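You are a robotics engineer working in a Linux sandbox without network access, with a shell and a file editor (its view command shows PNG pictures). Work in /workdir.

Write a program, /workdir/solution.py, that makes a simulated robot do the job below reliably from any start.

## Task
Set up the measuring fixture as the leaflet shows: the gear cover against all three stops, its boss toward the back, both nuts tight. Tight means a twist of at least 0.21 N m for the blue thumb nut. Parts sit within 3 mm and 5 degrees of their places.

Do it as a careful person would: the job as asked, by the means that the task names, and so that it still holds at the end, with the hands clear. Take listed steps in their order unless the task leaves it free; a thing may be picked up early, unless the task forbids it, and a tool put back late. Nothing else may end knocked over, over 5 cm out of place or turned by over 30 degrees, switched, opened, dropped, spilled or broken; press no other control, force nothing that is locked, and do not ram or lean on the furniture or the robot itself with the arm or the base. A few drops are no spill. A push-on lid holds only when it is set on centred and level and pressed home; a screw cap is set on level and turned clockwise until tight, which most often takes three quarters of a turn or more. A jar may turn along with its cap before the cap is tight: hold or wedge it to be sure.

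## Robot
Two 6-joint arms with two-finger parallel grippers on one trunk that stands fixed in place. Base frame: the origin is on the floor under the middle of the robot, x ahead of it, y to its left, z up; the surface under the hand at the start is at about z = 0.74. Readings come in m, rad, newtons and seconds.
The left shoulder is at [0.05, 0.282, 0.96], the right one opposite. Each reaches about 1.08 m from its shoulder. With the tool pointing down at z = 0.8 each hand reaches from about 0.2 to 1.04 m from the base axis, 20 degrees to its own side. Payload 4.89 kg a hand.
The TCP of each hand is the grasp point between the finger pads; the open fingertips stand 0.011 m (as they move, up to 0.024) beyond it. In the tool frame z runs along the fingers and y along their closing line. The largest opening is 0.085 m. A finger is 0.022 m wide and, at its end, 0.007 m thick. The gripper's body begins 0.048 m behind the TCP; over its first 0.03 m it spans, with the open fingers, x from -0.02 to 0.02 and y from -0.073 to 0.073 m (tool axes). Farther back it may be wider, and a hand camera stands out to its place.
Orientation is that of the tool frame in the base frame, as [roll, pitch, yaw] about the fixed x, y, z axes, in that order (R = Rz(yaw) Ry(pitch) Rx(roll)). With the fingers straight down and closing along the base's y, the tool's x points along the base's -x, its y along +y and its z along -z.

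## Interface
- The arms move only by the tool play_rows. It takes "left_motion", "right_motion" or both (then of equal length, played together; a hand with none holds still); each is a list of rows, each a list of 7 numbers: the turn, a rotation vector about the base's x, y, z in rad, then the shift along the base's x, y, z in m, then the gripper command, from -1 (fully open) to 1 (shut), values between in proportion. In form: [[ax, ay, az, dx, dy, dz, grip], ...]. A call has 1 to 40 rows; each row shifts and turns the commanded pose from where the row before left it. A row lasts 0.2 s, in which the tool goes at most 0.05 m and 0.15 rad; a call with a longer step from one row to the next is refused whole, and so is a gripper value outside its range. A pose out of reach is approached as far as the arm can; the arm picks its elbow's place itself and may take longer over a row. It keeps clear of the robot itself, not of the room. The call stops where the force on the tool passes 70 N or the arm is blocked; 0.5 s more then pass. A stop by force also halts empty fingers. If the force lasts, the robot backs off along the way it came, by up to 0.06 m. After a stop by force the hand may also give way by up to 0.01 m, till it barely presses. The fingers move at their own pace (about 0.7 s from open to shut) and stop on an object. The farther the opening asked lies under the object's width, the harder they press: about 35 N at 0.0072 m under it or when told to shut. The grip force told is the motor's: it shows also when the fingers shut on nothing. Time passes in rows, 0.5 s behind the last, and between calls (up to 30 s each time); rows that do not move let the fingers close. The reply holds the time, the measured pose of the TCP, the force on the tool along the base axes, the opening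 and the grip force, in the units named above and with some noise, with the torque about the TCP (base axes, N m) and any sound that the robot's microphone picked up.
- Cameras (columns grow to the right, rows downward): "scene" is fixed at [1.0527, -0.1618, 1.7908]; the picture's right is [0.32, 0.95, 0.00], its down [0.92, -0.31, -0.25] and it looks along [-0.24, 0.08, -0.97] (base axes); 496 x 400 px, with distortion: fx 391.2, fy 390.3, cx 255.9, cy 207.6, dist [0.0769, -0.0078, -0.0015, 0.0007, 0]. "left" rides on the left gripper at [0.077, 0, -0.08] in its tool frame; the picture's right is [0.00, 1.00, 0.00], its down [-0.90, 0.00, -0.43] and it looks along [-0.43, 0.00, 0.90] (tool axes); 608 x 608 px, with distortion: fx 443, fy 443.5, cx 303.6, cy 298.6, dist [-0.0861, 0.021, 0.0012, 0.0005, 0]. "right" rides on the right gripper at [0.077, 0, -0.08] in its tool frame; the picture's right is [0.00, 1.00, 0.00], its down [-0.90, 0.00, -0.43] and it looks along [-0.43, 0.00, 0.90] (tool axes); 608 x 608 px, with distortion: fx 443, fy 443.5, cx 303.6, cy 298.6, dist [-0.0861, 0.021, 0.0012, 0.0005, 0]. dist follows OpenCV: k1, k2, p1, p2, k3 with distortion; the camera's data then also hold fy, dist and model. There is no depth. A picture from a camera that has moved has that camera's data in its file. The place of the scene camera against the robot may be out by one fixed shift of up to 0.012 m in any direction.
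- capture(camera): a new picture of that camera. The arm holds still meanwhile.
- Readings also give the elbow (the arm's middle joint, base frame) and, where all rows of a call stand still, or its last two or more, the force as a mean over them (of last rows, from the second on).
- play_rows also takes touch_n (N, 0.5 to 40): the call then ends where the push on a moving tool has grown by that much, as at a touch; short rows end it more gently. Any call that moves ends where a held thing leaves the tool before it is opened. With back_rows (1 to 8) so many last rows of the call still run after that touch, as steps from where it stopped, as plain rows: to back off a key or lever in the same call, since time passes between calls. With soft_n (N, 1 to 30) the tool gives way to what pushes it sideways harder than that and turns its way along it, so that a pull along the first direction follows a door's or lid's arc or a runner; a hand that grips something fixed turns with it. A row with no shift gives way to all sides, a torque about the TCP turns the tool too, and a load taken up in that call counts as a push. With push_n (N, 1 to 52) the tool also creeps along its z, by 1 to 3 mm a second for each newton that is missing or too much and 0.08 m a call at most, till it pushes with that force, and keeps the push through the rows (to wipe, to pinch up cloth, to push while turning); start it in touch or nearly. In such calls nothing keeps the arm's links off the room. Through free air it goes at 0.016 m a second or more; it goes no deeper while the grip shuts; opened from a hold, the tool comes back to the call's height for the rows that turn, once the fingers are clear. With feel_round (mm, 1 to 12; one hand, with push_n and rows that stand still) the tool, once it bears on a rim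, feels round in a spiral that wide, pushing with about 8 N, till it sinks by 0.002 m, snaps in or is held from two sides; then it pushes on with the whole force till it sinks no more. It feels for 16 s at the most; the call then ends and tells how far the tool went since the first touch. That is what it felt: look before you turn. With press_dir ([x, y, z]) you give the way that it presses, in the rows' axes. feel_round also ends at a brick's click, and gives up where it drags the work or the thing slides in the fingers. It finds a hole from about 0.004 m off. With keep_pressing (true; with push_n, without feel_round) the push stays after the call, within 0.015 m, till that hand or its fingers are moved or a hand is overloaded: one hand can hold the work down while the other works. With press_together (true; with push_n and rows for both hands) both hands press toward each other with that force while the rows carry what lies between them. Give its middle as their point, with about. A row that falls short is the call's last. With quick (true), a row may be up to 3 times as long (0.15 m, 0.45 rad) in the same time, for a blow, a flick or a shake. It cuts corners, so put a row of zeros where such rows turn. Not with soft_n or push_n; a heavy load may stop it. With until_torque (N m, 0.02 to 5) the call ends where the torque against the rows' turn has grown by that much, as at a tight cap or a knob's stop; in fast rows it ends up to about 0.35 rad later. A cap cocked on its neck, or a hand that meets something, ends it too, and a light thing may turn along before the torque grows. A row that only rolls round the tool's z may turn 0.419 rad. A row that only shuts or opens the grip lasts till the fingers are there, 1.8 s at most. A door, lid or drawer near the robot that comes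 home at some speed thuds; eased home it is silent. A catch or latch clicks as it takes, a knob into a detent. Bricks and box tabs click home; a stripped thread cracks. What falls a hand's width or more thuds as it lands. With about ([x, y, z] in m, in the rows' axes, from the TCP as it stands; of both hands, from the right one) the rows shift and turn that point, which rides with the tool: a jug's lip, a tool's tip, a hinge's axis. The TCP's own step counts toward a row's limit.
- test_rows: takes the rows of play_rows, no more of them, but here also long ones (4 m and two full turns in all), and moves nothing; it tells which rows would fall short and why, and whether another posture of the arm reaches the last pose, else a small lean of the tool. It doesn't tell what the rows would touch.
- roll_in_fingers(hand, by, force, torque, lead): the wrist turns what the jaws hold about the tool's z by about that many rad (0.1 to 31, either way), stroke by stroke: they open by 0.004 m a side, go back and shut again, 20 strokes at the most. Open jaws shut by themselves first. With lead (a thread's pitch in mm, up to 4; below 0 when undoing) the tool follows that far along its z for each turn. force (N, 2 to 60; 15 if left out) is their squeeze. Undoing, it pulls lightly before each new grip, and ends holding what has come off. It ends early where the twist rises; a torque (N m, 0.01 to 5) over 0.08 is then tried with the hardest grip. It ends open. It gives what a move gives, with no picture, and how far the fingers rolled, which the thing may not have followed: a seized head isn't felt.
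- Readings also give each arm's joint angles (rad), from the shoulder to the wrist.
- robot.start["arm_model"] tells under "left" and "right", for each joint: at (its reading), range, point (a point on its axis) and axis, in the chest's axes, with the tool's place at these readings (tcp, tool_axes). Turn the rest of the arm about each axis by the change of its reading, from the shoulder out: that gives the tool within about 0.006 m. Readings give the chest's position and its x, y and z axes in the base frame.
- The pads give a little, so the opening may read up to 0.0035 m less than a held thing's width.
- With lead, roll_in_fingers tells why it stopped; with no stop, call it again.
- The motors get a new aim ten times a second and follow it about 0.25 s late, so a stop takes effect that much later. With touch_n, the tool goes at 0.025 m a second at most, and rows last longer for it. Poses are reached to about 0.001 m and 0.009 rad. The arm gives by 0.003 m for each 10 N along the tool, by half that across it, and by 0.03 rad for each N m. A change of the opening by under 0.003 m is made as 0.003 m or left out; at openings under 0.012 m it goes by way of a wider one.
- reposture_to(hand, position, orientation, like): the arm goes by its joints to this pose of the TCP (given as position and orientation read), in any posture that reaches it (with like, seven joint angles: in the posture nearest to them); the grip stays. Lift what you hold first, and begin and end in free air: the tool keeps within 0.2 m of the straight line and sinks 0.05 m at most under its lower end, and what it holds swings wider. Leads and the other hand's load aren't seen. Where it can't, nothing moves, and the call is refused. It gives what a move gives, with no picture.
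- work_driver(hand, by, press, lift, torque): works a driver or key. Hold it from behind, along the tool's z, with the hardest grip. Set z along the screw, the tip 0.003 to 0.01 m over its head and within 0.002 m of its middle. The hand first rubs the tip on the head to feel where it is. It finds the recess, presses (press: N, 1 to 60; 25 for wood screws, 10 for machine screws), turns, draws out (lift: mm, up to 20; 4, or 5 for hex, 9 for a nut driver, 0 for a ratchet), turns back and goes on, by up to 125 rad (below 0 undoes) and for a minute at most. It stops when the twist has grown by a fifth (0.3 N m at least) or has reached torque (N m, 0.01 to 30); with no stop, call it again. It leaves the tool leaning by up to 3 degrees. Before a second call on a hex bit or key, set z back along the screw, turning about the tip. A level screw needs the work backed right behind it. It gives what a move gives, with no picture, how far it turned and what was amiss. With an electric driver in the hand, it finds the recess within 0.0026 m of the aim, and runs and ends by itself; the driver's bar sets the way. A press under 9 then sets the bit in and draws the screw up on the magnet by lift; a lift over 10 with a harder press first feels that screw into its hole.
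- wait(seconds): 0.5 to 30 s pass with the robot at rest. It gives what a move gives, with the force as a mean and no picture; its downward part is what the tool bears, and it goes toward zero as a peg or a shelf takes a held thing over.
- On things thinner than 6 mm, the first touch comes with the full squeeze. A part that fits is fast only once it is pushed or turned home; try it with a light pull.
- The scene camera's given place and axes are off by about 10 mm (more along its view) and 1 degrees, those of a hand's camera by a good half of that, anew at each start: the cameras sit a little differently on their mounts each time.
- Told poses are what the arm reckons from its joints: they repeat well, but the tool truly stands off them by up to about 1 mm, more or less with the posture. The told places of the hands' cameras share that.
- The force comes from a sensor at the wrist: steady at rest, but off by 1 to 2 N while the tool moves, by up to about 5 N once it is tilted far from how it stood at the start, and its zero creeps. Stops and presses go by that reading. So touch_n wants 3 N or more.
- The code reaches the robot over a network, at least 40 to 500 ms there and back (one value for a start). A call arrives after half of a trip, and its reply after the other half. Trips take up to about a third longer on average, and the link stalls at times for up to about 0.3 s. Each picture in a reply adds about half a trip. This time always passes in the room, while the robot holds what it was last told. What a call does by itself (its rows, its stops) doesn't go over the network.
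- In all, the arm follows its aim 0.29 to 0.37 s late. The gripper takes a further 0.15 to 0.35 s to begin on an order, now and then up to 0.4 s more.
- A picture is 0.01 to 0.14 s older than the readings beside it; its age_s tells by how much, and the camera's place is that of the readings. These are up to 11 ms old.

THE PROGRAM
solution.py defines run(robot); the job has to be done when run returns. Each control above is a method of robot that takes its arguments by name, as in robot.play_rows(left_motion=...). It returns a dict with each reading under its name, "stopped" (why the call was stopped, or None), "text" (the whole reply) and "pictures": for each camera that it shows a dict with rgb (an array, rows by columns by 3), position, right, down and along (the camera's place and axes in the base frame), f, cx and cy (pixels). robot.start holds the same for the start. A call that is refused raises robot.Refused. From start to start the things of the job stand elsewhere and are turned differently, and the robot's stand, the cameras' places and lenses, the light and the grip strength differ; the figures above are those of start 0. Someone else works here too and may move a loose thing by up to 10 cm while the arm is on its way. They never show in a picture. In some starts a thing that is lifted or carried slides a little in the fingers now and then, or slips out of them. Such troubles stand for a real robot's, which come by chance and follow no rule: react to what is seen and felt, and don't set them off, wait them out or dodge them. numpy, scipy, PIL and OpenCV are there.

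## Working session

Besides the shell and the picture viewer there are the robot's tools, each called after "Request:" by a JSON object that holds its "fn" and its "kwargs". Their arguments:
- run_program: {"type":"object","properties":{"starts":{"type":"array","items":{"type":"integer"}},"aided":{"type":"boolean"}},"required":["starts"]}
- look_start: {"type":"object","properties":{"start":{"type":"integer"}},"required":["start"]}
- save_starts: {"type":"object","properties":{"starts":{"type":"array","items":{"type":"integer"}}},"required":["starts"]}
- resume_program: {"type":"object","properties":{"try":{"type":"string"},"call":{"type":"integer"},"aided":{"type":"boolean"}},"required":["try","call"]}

Start 0 reads:
clock: 0.0
left_position: [0.7062, 0.2372, 0.9929]
left_orientation: [3.142, 0.0, -3.142]
left_force: [0.0, 0.0, 0.0]
left_torque: [0.0, 0.0, 0.0]
left_grip_width: 0.0851
left_gripper_force: 0.0
left_joint angles: [0.075, 0.442, 0.0, 1.412, 1.854, 1.571, 0.075]
left_elbow: [0.2402, 0.3989, 1.3441]
right_position: [0.6381, -0.4019, 1.0521]
right_orientation: [-3.141, 0.0, 3.141]
right_force: [0.0, 0.0, 0.0]
right_torque: [0.0, 0.0, 0.0]
right_grip_width: 0.0851
right_gripper_force: 0.1
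right_joint angles: [-0.202, 0.188, 0.0, 1.597, 1.785, 1.571, -0.202]
right_elbow: [0.139, -0.4292, 1.3771]
chest position: [-0.0001, 0.0001, 0.9599]
chest axes: [[1.0, 0.0, 0.0], [0.0, 1.0, 0.0], [0.0, 0.0, 1.0]]
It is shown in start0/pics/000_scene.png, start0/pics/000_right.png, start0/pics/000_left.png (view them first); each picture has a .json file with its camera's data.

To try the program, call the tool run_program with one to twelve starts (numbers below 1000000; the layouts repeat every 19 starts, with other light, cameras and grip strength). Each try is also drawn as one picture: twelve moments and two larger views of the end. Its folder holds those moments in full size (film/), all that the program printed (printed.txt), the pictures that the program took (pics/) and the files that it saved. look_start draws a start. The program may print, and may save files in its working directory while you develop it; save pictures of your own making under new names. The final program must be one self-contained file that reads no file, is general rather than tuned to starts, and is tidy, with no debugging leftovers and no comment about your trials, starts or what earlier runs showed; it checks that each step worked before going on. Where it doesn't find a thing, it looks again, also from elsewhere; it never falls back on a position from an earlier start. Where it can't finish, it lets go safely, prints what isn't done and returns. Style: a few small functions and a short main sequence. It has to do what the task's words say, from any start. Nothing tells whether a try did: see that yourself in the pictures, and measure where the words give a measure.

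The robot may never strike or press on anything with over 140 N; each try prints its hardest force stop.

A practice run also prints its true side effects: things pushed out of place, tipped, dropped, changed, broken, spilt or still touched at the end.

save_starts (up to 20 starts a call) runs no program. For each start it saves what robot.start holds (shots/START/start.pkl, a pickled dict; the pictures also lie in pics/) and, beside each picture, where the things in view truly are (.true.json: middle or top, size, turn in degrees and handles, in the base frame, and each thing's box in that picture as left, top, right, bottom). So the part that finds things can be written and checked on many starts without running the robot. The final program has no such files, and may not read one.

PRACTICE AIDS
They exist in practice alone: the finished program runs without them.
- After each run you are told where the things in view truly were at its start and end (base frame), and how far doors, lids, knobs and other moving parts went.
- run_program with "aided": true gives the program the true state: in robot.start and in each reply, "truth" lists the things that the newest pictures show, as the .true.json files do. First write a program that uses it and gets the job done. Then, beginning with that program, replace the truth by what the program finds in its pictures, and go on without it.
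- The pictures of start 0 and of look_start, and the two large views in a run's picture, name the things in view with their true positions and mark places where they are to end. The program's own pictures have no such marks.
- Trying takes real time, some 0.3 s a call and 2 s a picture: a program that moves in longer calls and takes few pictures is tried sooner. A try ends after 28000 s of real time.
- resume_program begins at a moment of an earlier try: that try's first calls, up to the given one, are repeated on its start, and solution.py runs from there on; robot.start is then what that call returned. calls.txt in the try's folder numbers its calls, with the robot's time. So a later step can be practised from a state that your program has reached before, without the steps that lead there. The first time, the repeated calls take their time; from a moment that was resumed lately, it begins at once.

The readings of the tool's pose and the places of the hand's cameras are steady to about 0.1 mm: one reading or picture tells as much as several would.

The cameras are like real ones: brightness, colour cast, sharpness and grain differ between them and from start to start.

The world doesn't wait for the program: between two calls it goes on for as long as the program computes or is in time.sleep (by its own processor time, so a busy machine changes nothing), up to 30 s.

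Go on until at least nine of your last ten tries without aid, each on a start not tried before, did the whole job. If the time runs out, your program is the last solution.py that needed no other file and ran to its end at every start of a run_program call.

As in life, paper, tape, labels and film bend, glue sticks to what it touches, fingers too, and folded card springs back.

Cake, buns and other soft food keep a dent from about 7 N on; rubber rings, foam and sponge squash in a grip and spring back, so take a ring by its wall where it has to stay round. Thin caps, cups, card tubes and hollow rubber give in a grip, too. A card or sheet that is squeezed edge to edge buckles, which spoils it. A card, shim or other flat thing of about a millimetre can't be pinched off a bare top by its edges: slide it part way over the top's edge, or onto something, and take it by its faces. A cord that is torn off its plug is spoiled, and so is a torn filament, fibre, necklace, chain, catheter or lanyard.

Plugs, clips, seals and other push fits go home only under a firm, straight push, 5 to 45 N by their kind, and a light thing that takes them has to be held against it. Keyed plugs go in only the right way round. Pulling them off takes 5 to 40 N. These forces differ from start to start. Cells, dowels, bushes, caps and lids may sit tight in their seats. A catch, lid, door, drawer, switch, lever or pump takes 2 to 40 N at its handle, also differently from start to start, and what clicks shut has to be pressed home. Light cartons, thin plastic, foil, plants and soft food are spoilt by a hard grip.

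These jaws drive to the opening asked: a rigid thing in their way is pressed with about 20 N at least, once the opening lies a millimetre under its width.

```bash
cd /workdir; ls -laR . | head -50; cat start0/pics/*.json; nproc; python3 -V; python3 -c "import cv2, scipy, numpy; print(cv2.__version__, scipy.__version__, numpy.__version__)"; pip list 2>/dev/null
```

```text
.:
total 16
drwxr-xr-x  4 agent agent 4096 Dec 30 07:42 .
drwxr-xr-x 22 root  root  4096 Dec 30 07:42 ..
drwxr-xr-x  2 agent agent 4096 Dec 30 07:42 pics
drwxr-xr-x  3 agent agent 4096 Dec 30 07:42 start0

./pics:
total 8
drwxr-xr-x 2 agent agent 4096 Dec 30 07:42 .
drwxr-xr-x 4 agent agent 4096 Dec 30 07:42 ..

./start0:
total 12
drwxr-xr-x 3 agent agent 4096 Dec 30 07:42 .
drwxr-xr-x 4 agent agent 4096 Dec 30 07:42 ..
drwxr-xr-x 2 agent agent 4096 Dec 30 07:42 pics

./start0/pics:
total 1276
drwxr-xr-x 2 agent agent   4096 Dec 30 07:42 .
drwxr-xr-x 3 agent agent   4096 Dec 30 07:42 ..
-rw-r--r-- 1 agent agent    274 Jan  1  1970 000_left.json
-rw-r--r-- 1 agent agent 488217 Jan  1  1970 000_left.png
-rw-r--r-- 1 agent agent    275 Jan  1  1970 000_right.json
-rw-r--r-- 1 agent agent 472099 Jan  1  1970 000_right.png
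-rw-r--r-- 1 agent agent    276 Jan  1  1970 000_scene.json
-rw-r--r-- 1 agent agent 317577 Jan  1  1970 000_scene.png
{"position": [0.6281, 0.2382, 1.0733], "right": [0.0004, 1.0, -0.0002], "down": [0.9031, -0.0002, 0.4293], "along": [0.4293, -0.0003, -0.9031], "f": 443.0, "cx": 303.6, "cy": 298.6, "fy": 443.5, "dist": [-0.0861, 0.021, 0.0012, 0.0005, 0], "model": "radial", "age_s": 0.041}{"position": [0.5619, -0.4009, 1.1317], "right": [0.0003, 1.0, -0.0001], "down": [0.9032, -0.0002, 0.4292], "along": [0.4292, -0.0003, -0.9032], "f": 443.0, "cx": 303.6, "cy": 298.6, "fy": 443.5, "dist": [-0.0861, 0.021, 0.0012, 0.0005, 0], "model": "radial", "age_s": 0.032}{"position": [1.0527, -0.1618, 1.7908], "right": [0.3231, 0.9464, 0.0], "down": [0.916, -0.3127, -0.2513], "along": [-0.2378, 0.0812, -0.9679], "f": 391.2, "cx": 255.9, "cy": 207.6, "fy": 390.3, "dist": [0.0769, -0.0078, -0.0015, 0.0007, 0], "model": "radial", "age_s": 0.055}2
Python 3.13.15
4.12.0 1.16.1 2.3.5
```

View /workdir/start0/pics/000_scene.png

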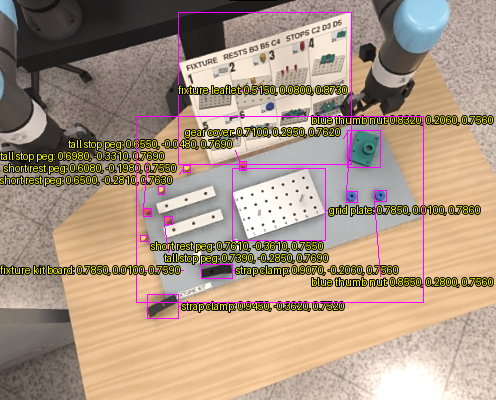

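View /workdir/start0/pics/000_right.png

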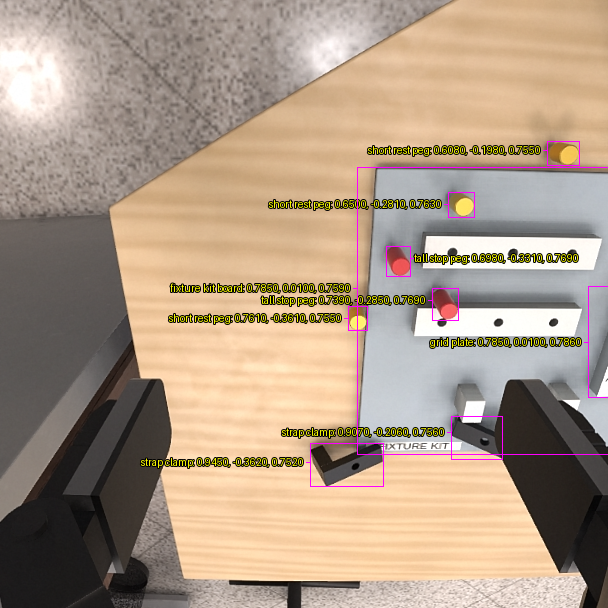

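View /workdir/start0/pics/000_left.png

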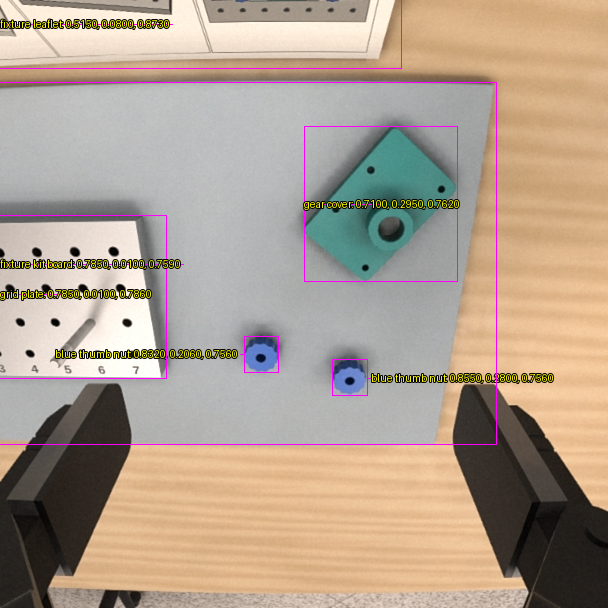

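Request:
{"fn": "save_starts", "kwargs": {"starts": [0,1,2,3,4,5,6,7,8,9,10,11,12,13,14,15,16,17,18]}}

```text
shots/0: start.pkl, pics/000_scene.true.json, pics/000_right.true.json, pics/000_left.true.json
shots/1: start.pkl, pics/000_scene.true.json, pics/000_right.true.json, pics/000_left.true.json
shots/2: start.pkl, pics/000_scene.true.json, pics/000_right.true.json, pics/000_left.true.json
shots/3: start.pkl, pics/000_scene.true.json, pics/000_right.true.json, pics/000_left.true.json
shots/4: start.pkl, pics/000_scene.true.json, pics/000_right.true.json, pics/000_left.true.json
shots/5: start.pkl, pics/000_scene.true.json, pics/000_right.true.json, pics/000_left.true.json
shots/6: start.pkl, pics/000_scene.true.json, pics/000_right.true.json, pics/000_left.true.json
shots/7: start.pkl, pics/000_scene.true.json, pics/000_right.true.json, pics/000_left.true.json
shots/8: start.pkl, pics/000_scene.true.json, pics/000_right.true.json, pics/000_left.true.json
shots/9: start.pkl, pics/000_scene.true.json, pics/000_right.true.json, pics/000_left.true.json
shots/10: start.pkl, pics/000_scene.true.json, pics/000_right.true.json, pics/000_left.true.json
shots/11: start.pkl, pics/000_scene.true.json, pics/000_right.true.json, pics/000_left.true.json
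shots/12: start.pkl, pics/000_scene.true.json, pics/000_right.true.json, pics/000_left.true.json
shots/13: start.pkl, pics/000_scene.true.json, pics/000_right.true.json, pics/000_left.true.json
shots/14: start.pkl, pics/000_scene.true.json, pics/000_right.true.json, pics/000_left.true.json
shots/15: start.pkl, pics/000_scene.true.json, pics/000_right.true.json, pics/000_left.true.json
shots/16: start.pkl, pics/000_scene.true.json, pics/000_right.true.json, pics/000_left.true.json
shots/17: start.pkl, pics/000_scene.true.json, pics/000_right.true.json, pics/000_left.true.json
shots/18: start.pkl, pics/000_scene.true.json, pics/000_right.true.json, pics/000_left.true.json
```

```bash
cd /workdir; ls -R shots | head -40; cat shots/0/pics/*scene*.true.json
```

```text
shots:
0
1
10
11
12
13
14
15
16
17
18
2
3
4
5
6
7
8
9

shots/0:
pics
start.pkl

shots/0/pics:
000_left.json
000_left.png
000_left.true.json
000_right.json
000_right.png
000_right.true.json
000_scene.json
000_scene.png
000_scene.true.json

shots/1:
pics
start.pkl

{"time_s": 0.0, "things": [{"name": "short rest peg", "centre": [0.761, -0.361, 0.755], "size": [0.016, 0.016, 0.03], "yaw": 142.0, "tilt": 0, "foot_top_z": [0.74, 0.77], "box": [140, 235, 147, 241]}, {"name": "short rest peg", "centre": [0.608, -0.198, 0.755], "size": [0.016, 0.016, 0.03], "yaw": 67.0, "tilt": 0, "foot_top_z": [0.74, 0.77], "box": [183, 165, 190, 172]}, {"name": "short rest peg", "centre": [0.65, -0.281, 0.763], "size": [0.016, 0.016, 0.03], "yaw": -46.0, "tilt": 0, "foot_top_z": [0.748, 0.778], "box": [158, 186, 164, 194]}, {"name": "tall stop peg", "centre": [0.739, -0.285, 0.769], "size": [0.016, 0.016, 0.042], "yaw": -171.0, "tilt": 0, "foot_top_z": [0.748, 0.79], "box": [164, 216, 172, 224]}, {"name": "tall stop peg", "centre":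 [0.698, -0.331, 0.769], "size": [0.016, 0.016, 0.042], "yaw": -122.0, "tilt": 0, "foot_top_z": [0.748, 0.79], "box": [143, 208, 151, 216]}, {"name": "tall stop peg", "centre": [0.655, -0.048, 0.769], "size": [0.016, 0.016, 0.042], "yaw": -164.0, "tilt": 0, "foot_top_z": [0.748, 0.79], "box": [239, 161, 246, 170]}, {"name": "gear cover", "centre": [0.71, 0.295, 0.762], "size": [0.096, 0.064, 0.028], "yaw": -40.0, "tilt": 0, "foot_top_z": [0.748, 0.776], "box": [347, 130, 380, 167]}, {"name": "strap clamp", "centre": [0.945, -0.362, 0.752], "size": [0.072, 0.022, 0.04], "yaw": 100.0, "tilt": 21, "foot_top_z": [0.72, 0.783], "box": [147, 294, 178, 318]}, {"name": "strap clamp", "centre": [0.907, -0.206, 0.756], "size": [0.072, 0.022, 0.04], "yaw": -100.0, "tilt": 28, "foot_top_z": [0.722, 0.791], "box": [201, 264, 232, 278]}, {"name": "blue thumb nut", "centre": [0.832, 0.206, 0.756], "size": [0.028, 0.028, 0.017], "yaw": -167.0, "tilt": 0, "foot_top_z": [0.748, 0.765], "box": [346, 191, 357, 202]}, {"name": "blue thumb nut", "centre": [0.855, 0.28, 0.756], "size": [0.028, 0.028, 0.017], "yaw": 90.0, "tilt": 0, "foot_top_z": [0.748, 0.765], "box": [374, 190, 386, 201]}, {"name": "fixture leaflet", "centre": [0.515, 0.08, 0.873], "size": [0.42, 0.193, 0.265], "yaw": 90.0, "tilt": 0, "foot_top_z": [0.74, 1.005], "box": [178, 12, 351, 164]}, {"name": "grid plate", "centre": [0.785, 0.01, 0.786], "size": [0.22, 0.136, 0.076], "yaw": 90.0, "tilt": 0, "foot_top_z": [0.748, 0.824], "box": [232, 168, 325, 240]}, {"name": "fixture kit board", "centre": [0.785, 0.01, 0.759], "size": [0.72, 0.32, 0.038], "yaw": 90.0, "tilt": 0, "foot_top_z": [0.74, 0.778], "box": [136, 116, 423, 302]}]}
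```

```bash
cd /workdir; mkdir -p dev; cat > dev/mont.py <<'E'
import cv2, numpy as np, sys
def mont(files, cols, out, scale=1.0, crop=None):
    ims=[cv2.imread(f) if isinstance(f,str) else f for f in files]
    if crop: ims=[i[crop[1]:crop[3],crop[0]:crop[2]] for i in ims]
    ims=[cv2.resize(i,None,fx=scale,fy=scale,interpolation=cv2.INTER_CUBIC if scale>1 else cv2.INTER_AREA) for i in ims]
    h=max(i.shape[0] for i in ims); w=max(i.shape[1] for i in ims)
    rows=(len(ims)+cols-1)//cols
    M=np.zeros((rows*h,cols*w,3),np.uint8)
    for k,i in enumerate(ims):
        r,c=divmod(k,cols); M[r*h:r*h+i.shape[0],c*w:c*w+i.shape[1]]=i
    cv2.imwrite(out,M)
if __name__=='__main__':
    out,cols,scale=sys.argv[1],int(sys.argv[2]),float(sys.argv[3])
    mont(sys.argv[4:],cols,out,scale)
E
python3 dev/mont.py dev/a.png 4 1 shots/{0,1,2,3,4,5,6,7,8,9,10,11}/pics/000_scene.png
python3 dev/mont.py dev/b.png 4 1 shots/{12,13,14,15,16,17,18}/pics/000_scene.png
python3 -c "
import cv2
i=cv2.imread('shots/0/pics/000_scene.png')[0:180,160:370]
cv2.imwrite('dev/c.png',cv2.resize(i,None,fx=5,fy=5,interpolation=cv2.INTER_CUBIC))"
```

```text
(no output)
```

View /workdir/dev/a.png

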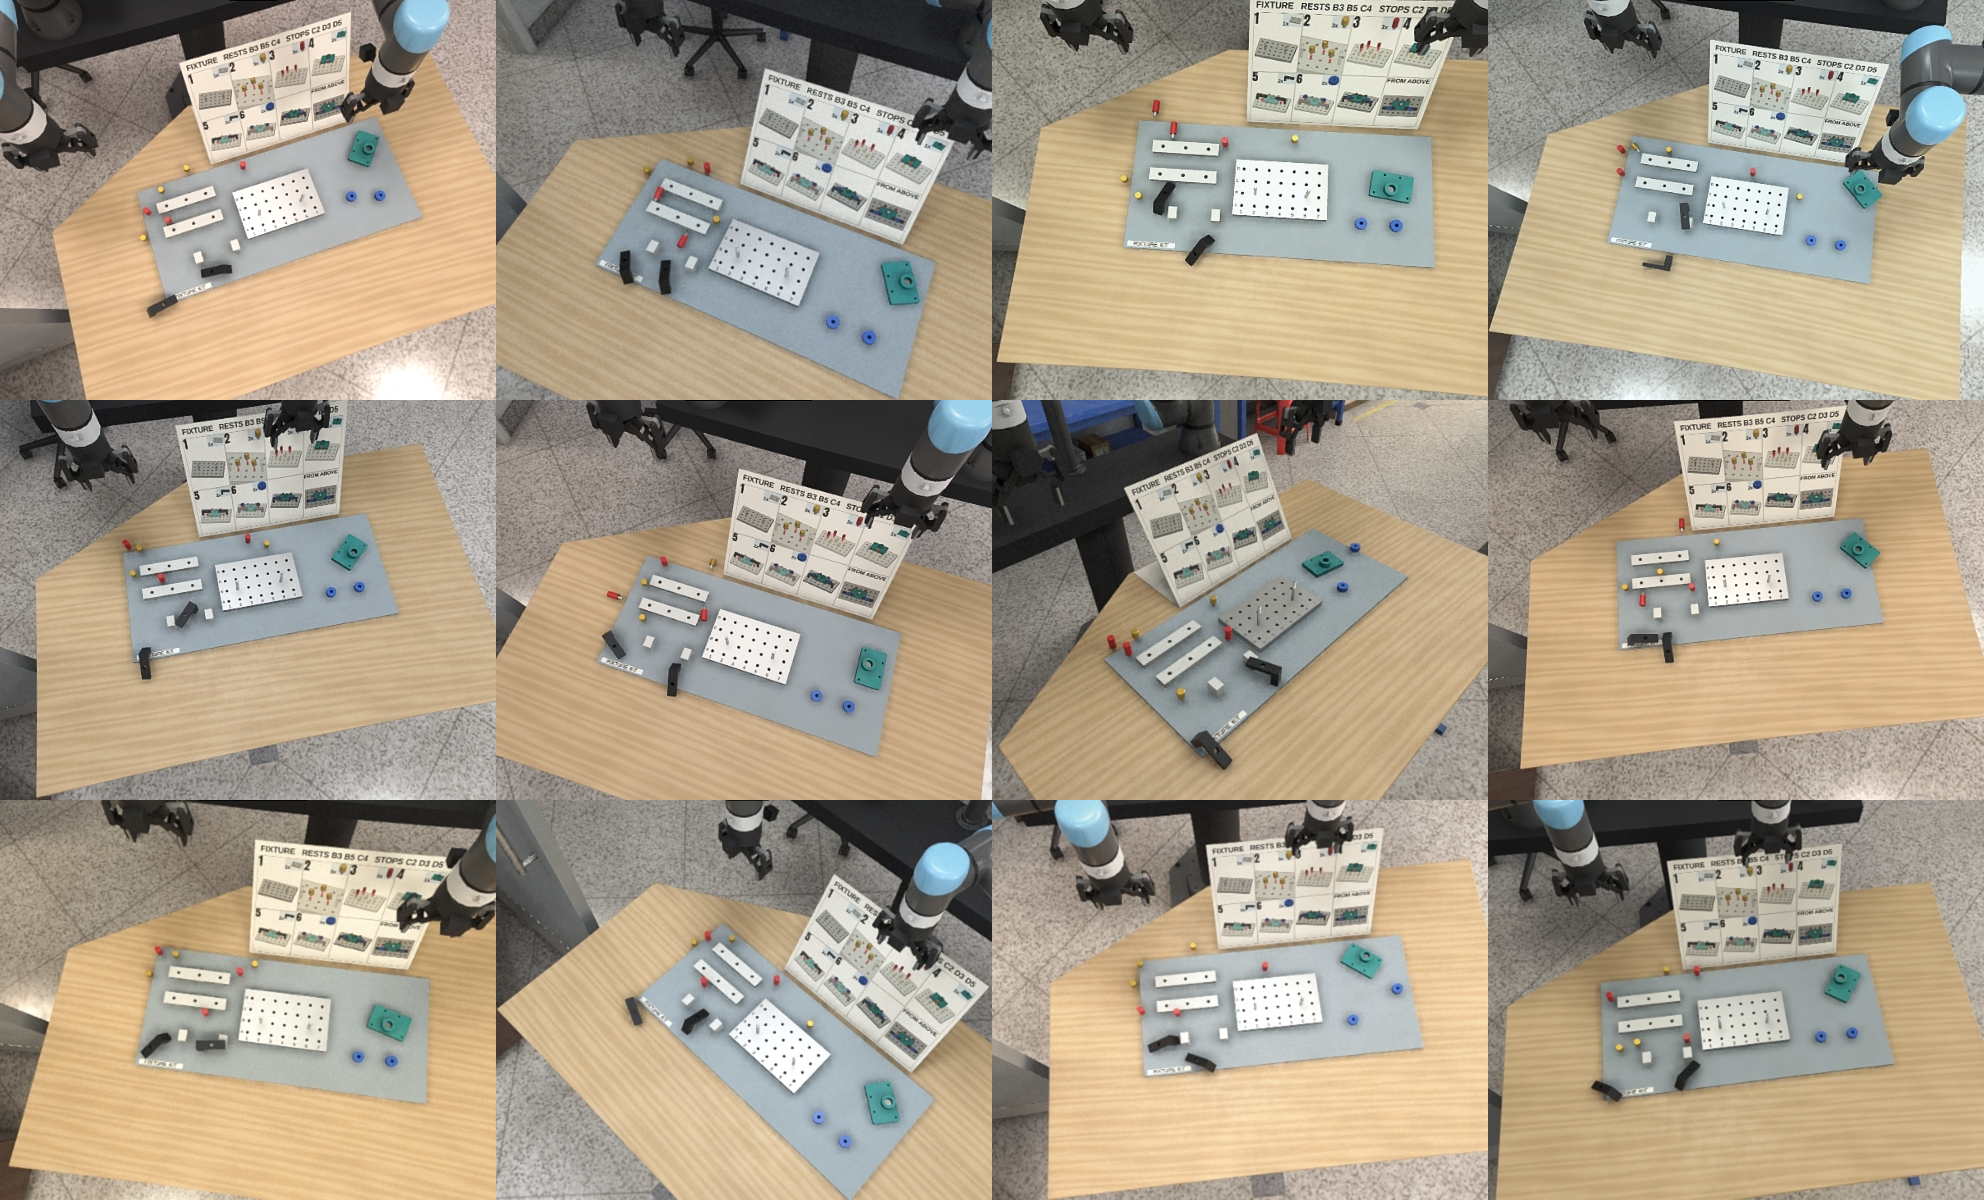

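View /workdir/dev/c.png

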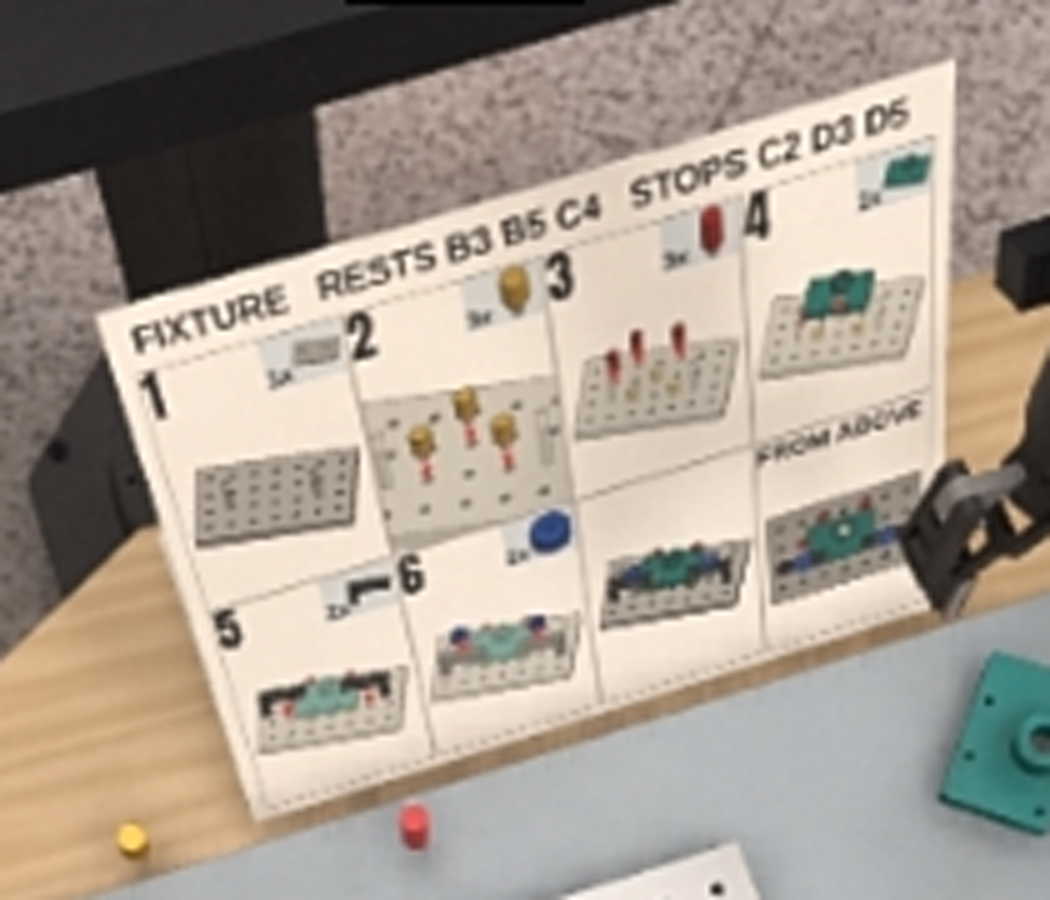

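View /workdir/dev/b.png

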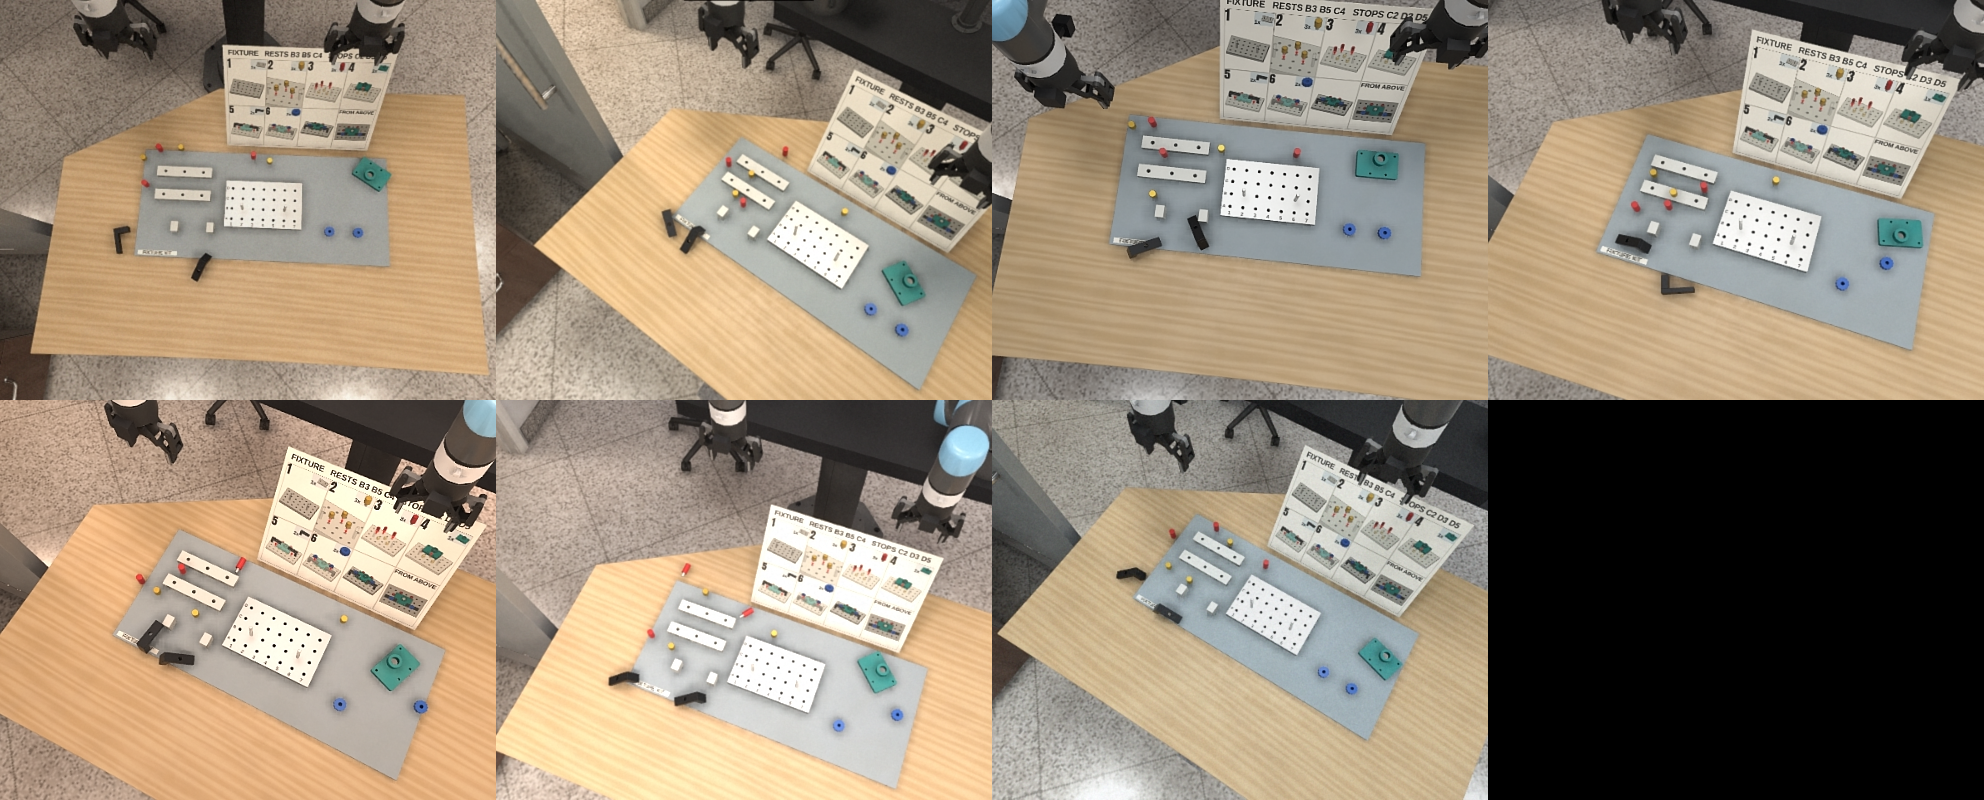

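```bash
cd /workdir; python3 - <<'E'
import json,pickle
for s in range(19):
    th={}
    for c in ['scene','left','right']:
        for t in json.load(open(f'shots/{s}/pics/000_{c}.true.json'))['things']:
            th[(t['name'],tuple(t['centre']))]=t
    st=pickle.load(open(f'shots/{s}/start.pkl','rb'))
    print('==',s,'L',st['left_position'],'R',st['right_position'])
    line=''
    for k,t in sorted(th.items()):
        n=t['name'].split()
        line+=f" {n[0][:5]}{n[-1][:3]} {t['centre'][0]:.3f},{t['centre'][1]:.3f},{t['centre'][2]:.3f} y{t['yaw']:.0f} t{t['tilt']};"
    print(line)
print(st.keys()); print(st['arm_model']); print(st['text'])
E
```

```text
== 0 L [0.7062, 0.2372, 0.9929] R [0.6381, -0.4019, 1.0521]
 bluenut 0.832,0.206,0.756 y-167 t0; bluenut 0.855,0.280,0.756 y90 t0; fixtuboa 0.785,0.010,0.759 y90 t0; fixtulea 0.515,0.080,0.873 y90 t0; gearcov 0.710,0.295,0.762 y-40 t0; gridpla 0.785,0.010,0.786 y90 t0; shortpeg 0.608,-0.198,0.755 y67 t0; shortpeg 0.650,-0.281,0.763 y-46 t0; shortpeg 0.761,-0.361,0.755 y142 t0; strapcla 0.907,-0.206,0.756 y-100 t28; strapcla 0.945,-0.362,0.752 y100 t21; tallpeg 0.655,-0.048,0.769 y-164 t0; tallpeg 0.698,-0.331,0.769 y-122 t0; tallpeg 0.739,-0.285,0.769 y-171 t0;
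== 1 L [0.6368, 0.369, 1.0388] R [0.6061, -0.2727, 1.0143]
 bluenut 0.955,0.300,0.756 y90 t0; bluenut 0.955,0.380,0.756 y90 t0; fixtulea 0.615,0.180,0.873 y90 t0; gearcov 0.809,0.408,0.762 y29 t0; shortpeg 0.710,-0.170,0.755 y130 t0; shortpeg 0.779,-0.259,0.755 y-37 t0; shortpeg 0.838,-0.034,0.763 y-34 t0; strapcla 1.008,-0.081,0.756 y-151 t28; strapcla 1.023,-0.174,0.756 y-143 t28; tallpeg 0.714,-0.120,0.761 y-167 t0; tallpeg 0.830,-0.199,0.760 y-138 t62; tallpeg 0.910,-0.087,0.756 y91 t90;
== 2 L [0.6273, 0.1848, 1.0377] R [0.645, -0.4629, 1.0142]
 bluenut 0.905,0.100,0.756 y90 t0; bluenut 0.905,0.180,0.756 y90 t0; fixtulea 0.562,0.027,0.873 y90 t0; gearcov 0.810,0.171,0.762 y-98 t0; gridpla 0.835,-0.090,0.786 y90 t0; shortpeg 0.709,-0.063,0.763 y-16 t0; shortpeg 0.833,-0.463,0.755 y-166 t0; shortpeg 0.874,-0.422,0.763 y66 t0; strapcla 0.874,-0.364,0.756 y162 t28; strapcla 0.991,-0.269,0.753 y-40 t35; tallpeg 0.643,-0.411,0.748 y-92 t90; tallpeg 0.701,-0.360,0.756 y90 t90; tallpeg 0.730,-0.230,0.769 y-157 t0;
== 3 L [0.7241, 0.3312, 1.0008] R [0.5449, -0.2393, 1.046]
 bluenut 0.855,0.250,0.756 y90 t0; bluenut 0.855,0.330,0.756 y90 t0; fixtuboa 0.785,0.060,0.759 y90 t0; fixtulea 0.515,0.130,0.873 y90 t0; gearcov 0.686,0.376,0.762 y-135 t0; gridpla 0.785,0.060,0.786 y90 t0; shortpeg 0.661,-0.181,0.763 y102 t0; shortpeg 0.666,-0.277,0.756 y140 t90; shortpeg 0.740,0.202,0.763 y-29 t0; strapcla 0.845,-0.100,0.768 y15 t0; strapcla 0.974,-0.153,0.751 y-92 t90; tallpeg 0.680,-0.314,0.761 y166 t0; tallpeg 0.690,0.064,0.769 y69 t0; tallpeg 0.749,-0.298,0.769 y-26 t0;
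== 4 L [0.5427, 0.1398, 0.9962] R [0.5813, -0.2977, 0.9905]
 bluenut 0.855,0.200,0.756 y90 t0; bluenut 0.855,0.280,0.756 y90 t0; fixtuboa 0.785,0.010,0.759 y90 t0; fixtulea 0.515,0.080,0.873 y90 t0; gearcov 0.744,0.284,0.762 y-47 t0; gridpla 0.785,0.010,0.786 y90 t0; shortpeg 0.631,-0.297,0.763 y10 t0; shortpeg 0.682,0.055,0.763 y164 t0; shortpeg 0.705,-0.322,0.763 y-105 t0; strapcla 0.853,-0.196,0.768 y-41 t0; strapcla 0.954,-0.316,0.753 y-7 t35; tallpeg 0.611,-0.331,0.761 y-135 t0; tallpeg 0.658,0.005,0.769 y11 t0; tallpeg 0.734,-0.248,0.769 y56 t0;
== 5 L [0.5332, 0.1731, 1.0511] R [0.5379, -0.3783, 1.08]
 bluenut 0.855,0.150,0.756 y90 t0; bluenut 0.855,0.230,0.756 y90 t0; fixtulea 0.515,0.030,0.873 y90 t0; gearcov 0.744,0.262,0.762 y-180 t0; gridpla 0.785,-0.040,0.786 y90 t0; shortpeg 0.593,-0.218,0.748 y-90 t90; shortpeg 0.712,-0.365,0.763 y-149 t0; shortpeg 0.805,-0.330,0.763 y115 t0; strapcla 0.891,-0.373,0.756 y54 t28; strapcla 0.927,-0.196,0.753 y11 t35; tallpeg 0.639,-0.338,0.769 y-25 t0; tallpeg 0.739,-0.187,0.756 y-71 t90; tallpeg 0.766,-0.430,0.748 y-1 t90;
== 6 L [0.6631, 0.2304, 1.0581] R [0.5108, -0.3399, 1.0637]
 bluenut 0.780,0.363,0.756 y-38 t0; bluenut 0.855,0.200,0.756 y90 t0; fixtuboa 0.785,0.010,0.759 y90 t0; fixtulea 0.515,0.080,0.873 y90 t0; gearcov 0.758,0.246,0.762 y-101 t0; gridpla 0.785,0.010,0.786 y90 t0; shortpeg 0.629,-0.268,0.763 y-159 t0; shortpeg 0.668,-0.071,0.763 y51 t0; shortpeg 0.825,-0.299,0.763 y87 t0; strapcla 0.902,-0.143,0.768 y-159 t0; strapcla 0.950,-0.332,0.753 y8 t35; tallpeg 0.612,-0.317,0.761 y111 t0; tallpeg 0.659,-0.307,0.769 y126 t0; tallpeg 0.777,-0.125,0.769 y-45 t0;
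== 7 L [0.629, 0.2482, 1.0319] R [0.5572, -0.3347, 1.0948]
 bluenut 0.855,0.200,0.756 y90 t0; bluenut 0.855,0.280,0.756 y90 t0; fixtuboa 0.785,0.010,0.759 y90 t0; fixtulea 0.515,0.080,0.873 y90 t0; gearcov 0.729,0.342,0.762 y-139 t0; gridpla 0.785,0.010,0.786 y90 t0; shortpeg 0.668,-0.062,0.763 y48 t0; shortpeg 0.742,-0.225,0.763 y-51 t0; shortpeg 0.777,-0.322,0.763 y2 t0; strapcla 0.925,-0.283,0.756 y90 t28; strapcla 0.953,-0.217,0.753 y0 t35; tallpeg 0.594,-0.159,0.748 y88 t90; tallpeg 0.797,-0.141,0.769 y22 t0; tallpeg 0.809,-0.279,0.756 y-94 t90;
== 8 L [0.6364, 0.1509, 1.0417] R [0.5442, -0.3782, 1.0959]
 bluenut 0.855,0.100,0.756 y90 t0; bluenut 0.855,0.180,0.756 y90 t0; fixtuboa 0.785,-0.090,0.759 y90 t0; fixtulea 0.511,0.004,0.873 y90 t0; gearcov 0.758,0.171,0.762 y-107 t0; gridpla 0.785,-0.090,0.786 y90 t0; shortpeg 0.649,-0.394,0.763 y-18 t0; shortpeg 0.650,-0.185,0.763 y176 t0; shortpeg 0.708,-0.456,0.755 y168 t0; strapcla 0.876,-0.264,0.768 y99 t0; strapcla 0.891,-0.403,0.756 y-45 t28; tallpeg 0.647,-0.438,0.769 y-144 t0; tallpeg 0.677,-0.220,0.769 y-148 t0; tallpeg 0.795,-0.292,0.769 y-103 t0;
== 9 L [0.537, 0.1596, 1.033] R [0.5854, -0.2443, 1.012]
 bluenut 0.855,0.250,0.756 y90 t0; bluenut 0.855,0.330,0.756 y90 t0; fixtuboa 0.785,0.060,0.759 y90 t0; fixtulea 0.515,0.130,0.873 y90 t0; gearcov 0.723,0.335,0.762 y51 t0; gridpla 0.785,0.060,0.786 y90 t0; shortpeg 0.652,-0.236,0.763 y-58 t0; shortpeg 0.694,0.081,0.763 y172 t0; shortpeg 0.729,-0.304,0.755 y124 t0; strapcla 0.885,-0.138,0.756 y-179 t28; strapcla 0.972,-0.277,0.748 y65 t28; tallpeg 0.663,-0.062,0.769 y6 t0; tallpeg 0.693,-0.286,0.769 y119 t0; tallpeg 0.797,-0.194,0.769 y-57 t0;
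== 10 L [0.516, 0.2193, 1.0288] R [0.6377, -0.2134, 1.0911]
 bluenut 0.783,0.429,0.756 y-104 t0; bluenut 0.855,0.300,0.756 y90 t0; fixtuboa 0.785,0.110,0.759 y90 t0; fixtulea 0.515,0.180,0.873 y90 t0; gearcov 0.692,0.351,0.762 y52 t0; gridpla 0.785,0.110,0.786 y90 t0; shortpeg 0.603,-0.098,0.755 y-56 t0; shortpeg 0.643,-0.243,0.763 y-152 t0; shortpeg 0.695,-0.264,0.755 y14 t0; strapcla 0.867,-0.194,0.756 y-79 t28; strapcla 0.925,-0.104,0.756 y-120 t28; tallpeg 0.688,0.089,0.769 y104 t0; tallpeg 0.776,-0.244,0.769 y132 t0; tallpeg 0.791,-0.152,0.769 y81 t0;
== 11 L [0.5255, 0.1954, 1.0551] R [0.5934, -0.182, 1.0656]
 bluenut 0.855,0.300,0.756 y90 t0; bluenut 0.855,0.380,0.756 y90 t0; fixtuboa 0.785,0.110,0.759 y90 t0; fixtulea 0.515,0.180,0.873 y90 t0; gearcov 0.711,0.387,0.762 y144 t0; gridpla 0.785,0.110,0.786 y90 t0; shortpeg 0.616,-0.073,0.755 y72 t0; shortpeg 0.816,-0.159,0.763 y35 t0; shortpeg 0.825,-0.203,0.763 y153 t0; strapcla 0.912,-0.044,0.756 y139 t28; strapcla 0.925,-0.241,0.753 y-126 t35; tallpeg 0.636,0.007,0.769 y100 t0; tallpeg 0.683,-0.221,0.769 y-49 t0; tallpeg 0.823,-0.036,0.769 y-111 t0;
== 12 L [0.6311, 0.2911, 1.0879] R [0.6413, -0.1971, 1.0874]
 bluenut 0.955,0.300,0.756 y90 t0; bluenut 0.955,0.380,0.756 y90 t0; fixtulea 0.605,0.204,0.873 y90 t0; gearcov 0.778,0.423,0.762 y-124 t0; shortpeg 0.721,-0.141,0.755 y88 t0; shortpeg 0.754,0.123,0.763 y-167 t0; shortpeg 0.760,-0.246,0.763 y117 t0; strapcla 1.002,-0.283,0.751 y14 t90; strapcla 1.070,-0.057,0.753 y-28 t35; tallpeg 0.730,-0.201,0.769 y96 t0; tallpeg 0.741,0.075,0.769 y-112 t0; tallpeg 0.840,-0.231,0.769 y52 t0;
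== 13 L [0.6429, 0.1951, 1.0338] R [0.624, -0.3722, 1.0493]
 bluenut 0.855,0.200,0.756 y90 t0; bluenut 0.855,0.280,0.756 y90 t0; fixtuboa 0.785,0.010,0.759 y90 t0; fixtulea 0.515,0.080,0.873 y90 t0; gearcov 0.750,0.234,0.762 y58 t0; gridpla 0.785,0.010,0.786 y90 t0; shortpeg 0.674,0.023,0.763 y-90 t0; shortpeg 0.722,-0.244,0.763 y7 t0; shortpeg 0.797,-0.243,0.763 y-141 t0; strapcla 0.961,-0.341,0.748 y52 t28; strapcla 0.963,-0.259,0.753 y-3 t35; tallpeg 0.605,-0.209,0.761 y-147 t0; tallpeg 0.730,-0.316,0.769 y58 t0; tallpeg 0.808,-0.209,0.769 y114 t0;
== 14 L [0.5913, 0.2445, 1.0556] R [0.7041, -0.3606, 1.0035]
 bluenut 0.855,0.200,0.756 y90 t0; bluenut 0.855,0.280,0.756 y90 t0; fixtuboa 0.785,0.010,0.759 y90 t0; fixtulea 0.515,0.080,0.873 y90 t0; gearcov 0.693,0.256,0.762 y90 t0; gridpla 0.785,0.010,0.786 y90 t0; shortpeg 0.660,-0.332,0.763 y-173 t0; shortpeg 0.695,-0.115,0.763 y-10 t0; shortpeg 0.821,-0.260,0.763 y-101 t0; strapcla 0.898,-0.147,0.756 y-150 t28; strapcla 0.946,-0.266,0.752 y118 t21; tallpeg 0.649,-0.284,0.769 y-59 t0; tallpeg 0.689,0.063,0.769 y-145 t0; tallpeg 0.721,-0.248,0.769 y-115 t0;
== 15 L [0.5111, 0.2305, 1.0523] R [0.5791, -0.2953, 1.0415]
 bluenut 0.781,0.283,0.756 y-50 t0; bluenut 0.855,0.200,0.756 y90 t0; fixtulea 0.515,0.080,0.873 y90 t0; gearcov 0.700,0.300,0.762 y-76 t0; shortpeg 0.664,-0.005,0.763 y-11 t0; shortpeg 0.731,-0.288,0.763 y-143 t0; shortpeg 0.765,-0.225,0.765 y90 t0; strapcla 0.905,-0.273,0.756 y-92 t28; strapcla 0.960,-0.146,0.751 y111 t90; tallpeg 0.732,-0.161,0.769 y-147 t0; tallpeg 0.799,-0.225,0.769 y108 t0; tallpeg 0.824,-0.295,0.769 y-89 t0;
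== 16 L [0.5336, 0.1718, 1.0628] R [0.611, -0.3634, 1.0348]
 bluenut 0.779,0.360,0.756 y163 t0; bluenut 0.855,0.200,0.756 y90 t0; fixtuboa 0.785,0.010,0.759 y90 t0; fixtulea 0.515,0.080,0.873 y90 t0; gearcov 0.719,0.280,0.762 y157 t0; gridpla 0.785,0.010,0.786 y90 t0; shortpeg 0.670,0.129,0.763 y-72 t0; shortpeg 0.805,-0.303,0.763 y11 t0; shortpeg 0.814,-0.192,0.763 y92 t0; strapcla 0.910,-0.257,0.766 y173 t5; strapcla 0.931,-0.178,0.756 y116 t28; tallpeg 0.651,-0.158,0.756 y89 t90; tallpeg 0.729,-0.276,0.769 y9 t0; tallpeg 0.796,-0.356,0.761 y107 t0;
== 17 L [0.5357, 0.2705, 1.0388] R [0.526, -0.1935, 1.0805]
 bluenut 0.877,0.376,0.756 y-95 t0; bluenut 0.955,0.250,0.756 y90 t0; fixtulea 0.615,0.130,0.873 y90 t0; gearcov 0.786,0.300,0.762 y45 t0; shortpeg 0.740,-0.202,0.763 y126 t0; shortpeg 0.788,0.017,0.763 y136 t0; shortpeg 0.918,-0.223,0.763 y170 t0; strapcla 1.029,-0.121,0.756 y-63 t28; strapcla 1.041,-0.305,0.753 y-65 t35; tallpeg 0.689,-0.289,0.748 y89 t90; tallpeg 0.754,-0.077,0.756 y-126 t90; tallpeg 0.906,-0.287,0.769 y-153 t0;
== 18 L [0.5515, 0.1025, 1.0985] R [0.6843, -0.3479, 1.0442]
 bluenut 0.855,0.200,0.756 y90 t0; bluenut 0.855,0.280,0.756 y90 t0; fixtuboa 0.785,0.010,0.759 y90 t0; fixtulea 0.513,0.097,0.873 y90 t0; gearcov 0.745,0.309,0.762 y72 t0; gridpla 0.785,0.010,0.786 y90 t0; shortpeg 0.665,-0.204,0.763 y-40 t0; shortpeg 0.819,-0.311,0.763 y-17 t0; shortpeg 0.824,-0.237,0.763 y-11 t0; strapcla 0.893,-0.391,0.748 y-62 t28; strapcla 0.936,-0.235,0.756 y96 t28; tallpeg 0.646,-0.263,0.769 y134 t0; tallpeg 0.674,-0.080,0.769 y153 t0; tallpeg 0.728,-0.361,0.761 y69 t0;
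dict_keys(['stopped', 'text', 'clock', 'left_position', 'left_orientation', 'left_force', 'left_torque', 'left_grip_width', 'left_gripper_force', 'left_joint angles', 'left_elbow', 'right_position', 'right_orientation', 'right_force', 'right_torque', 'right_grip_width', 'right_gripper_force', 'right_joint angles', 'right_elbow', 'chest position', 'chest axes', 'pictures', 'arm_model'])
{'left': {'at': [0.34296, 0.18745, 0.0, 1.47794, 1.66627, 1.57097, 0.34645], 'range': [[-2.96706, 2.96706], [-1.65806, 1.95477], [0.0, 0.0], [0.03491, 2.86234], [-1.15192, 4.76475], [-2.96706, 2.96706], [-3.05433, 3.05433]], 'point': [[0.06, 0.42, 0.0], [0.0136, 0.29, 0.0], [0.0136, 0.29, 0.0], [0.1322, 0.3868, 0.4176], [0.4998, 0.2555, 0.3805], [0.457, 0.1359, 0.3805], [0.5513, 0.1023, 0.2806]], 'axis': [[0.0, 0.0, -1.0], [0.3363, 0.9417, 0.0], [0.0, 0.0, 0.0], [0.3363, 0.9417, 0.0], [-0.3363, -0.9417, 0.0], [0.9417, -0.3363, 0.0009], [-0.0009, 0.0001, 1.0]], 'slides': [False, False, False, False, False, False, False], 'tcp': [0.5514, 0.1023, 0.1385], 'tool_axes': [[-1.0, -0.0035, -0.0009], [-0.0035, 1.0, -0.0001], [0.0009, -0.0001, -1.0]]}, 'right': {'at': [-0.09844, 0.3084, 0.0, 1.46503, 1.77779, 1.57499, -0.09913], 'range': [[-2.96706, 2.96706], [-1.65806, 1.95477], [0.0, 0.0], [0.03491, 2.86234], [-1.15192, 4.76475], [-2.96706, 2.96706], [-3.05433, 3.05433]], 'point': [[0.06, -0.42, 0.0], [0.0736, -0.2827, 0.0], [0.0736, -0.2827, 0.0], [0.1891, -0.4257, 0.4049], [0.5712, -0.4635, 0.326], [0.5837, -0.3371, 0.326], [0.6836, -0.3474, 0.2265]], 'axis': [[0.0, 0.0, 1.0], [0.0983, 0.9952, 0.0], [0.0, 0.0, 0.0], [0.0983, 0.9952, 0.0], [-0.0983, -0.9952, 0.0], [-0.9952, 0.0983, -0.0043], [0.0039, -0.0046, -1.0]], 'slides': [False, False, False, False, False, False, False], 'tcp': [0.6841, -0.348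, 0.0844], 'tool_axes': [[-1.0, -0.0007, -0.0039], [-0.0006, 1.0, -0.0046], [0.0039, -0.0046, -1.0]]}}
clock: 0.0
left_position: [0.5515, 0.1025, 1.0985]
left_orientation: [3.141, 0.002, -3.138]
left_force: [0.0, 0.0, 0.0]
left_torque: [0.0, 0.0, 0.0]
left_grip_width: 0.0853
left_gripper_force: 0.1
left_joint angles: [0.344, 0.187, 0.0, 1.478, 1.667, 1.571, 0.347]
left_elbow: [0.132, 0.3871, 1.3779]
right_position: [0.6843, -0.3479, 1.0442]
right_orientation: [-3.136, 0.003, -3.14]
right_force: [0.0, 0.0, 0.0]
right_torque: [0.0, 0.0, 0.0]
right_grip_width: 0.0853
right_gripper_force: 0.0
right_joint angles: [-0.098, 0.309, 0.0, 1.464, 1.778, 1.574, -0.099]
right_elbow: [0.1891, -0.426, 1.3651]
chest position: [-0.0001, -0.0002, 0.9599]
chest axes: [[1.0, 0.0004, 0.0], [-0.0004, 1.0, 0.0], [0.0, 0.0, 1.0]]
```

Request:
{"fn": "look_start", "kwargs": {"start": 3}}

```text
clock: 0.0
left_position: [0.7241, 0.3312, 1.0008]
left_orientation: [-3.141, 0.0, 3.141]
left_force: [0.0, 0.0, 0.0]
left_torque: [0.0, 0.0, 0.0]
left_grip_width: 0.0853
left_gripper_force: 0.1
left_joint angles: [-0.068, 0.433, 0.0, 1.405, 1.838, 1.571, -0.068]
left_elbow: [0.2381, 0.4249, 1.3459]
right_position: [0.5449, -0.2393, 1.046]
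right_orientation: [3.141, 0.0, 3.141]
right_force: [0.0, 0.0, 0.0]
right_torque: [0.0, 0.0, 0.0]
right_grip_width: 0.0853
right_gripper_force: 0.1
right_joint angles: [0.094, 0.047, 0.0, 1.773, 1.82, 1.571, 0.094]
right_elbow: [0.079, -0.411, 1.3851]
chest position: [-0.0001, 0.0, 0.9599]
chest axes: [[1.0, 0.0, 0.0], [0.0, 1.0, 0.0], [0.0, 0.0, 1.0]]
pictures: runs/002_start3/pics/000_scene.png, runs/002_start3/pics/000_right.png, runs/002_start3/pics/000_left.png
```

```bash
cd /workdir; python3 dev/mont.py dev/a.png 3 1 runs/002_start3/pics/000_scene.png runs/002_start3/pics/000_right.png runs/002_start3/pics/000_left.png; ls runs; ls runs/*
```

```text
002_start3
pics
```

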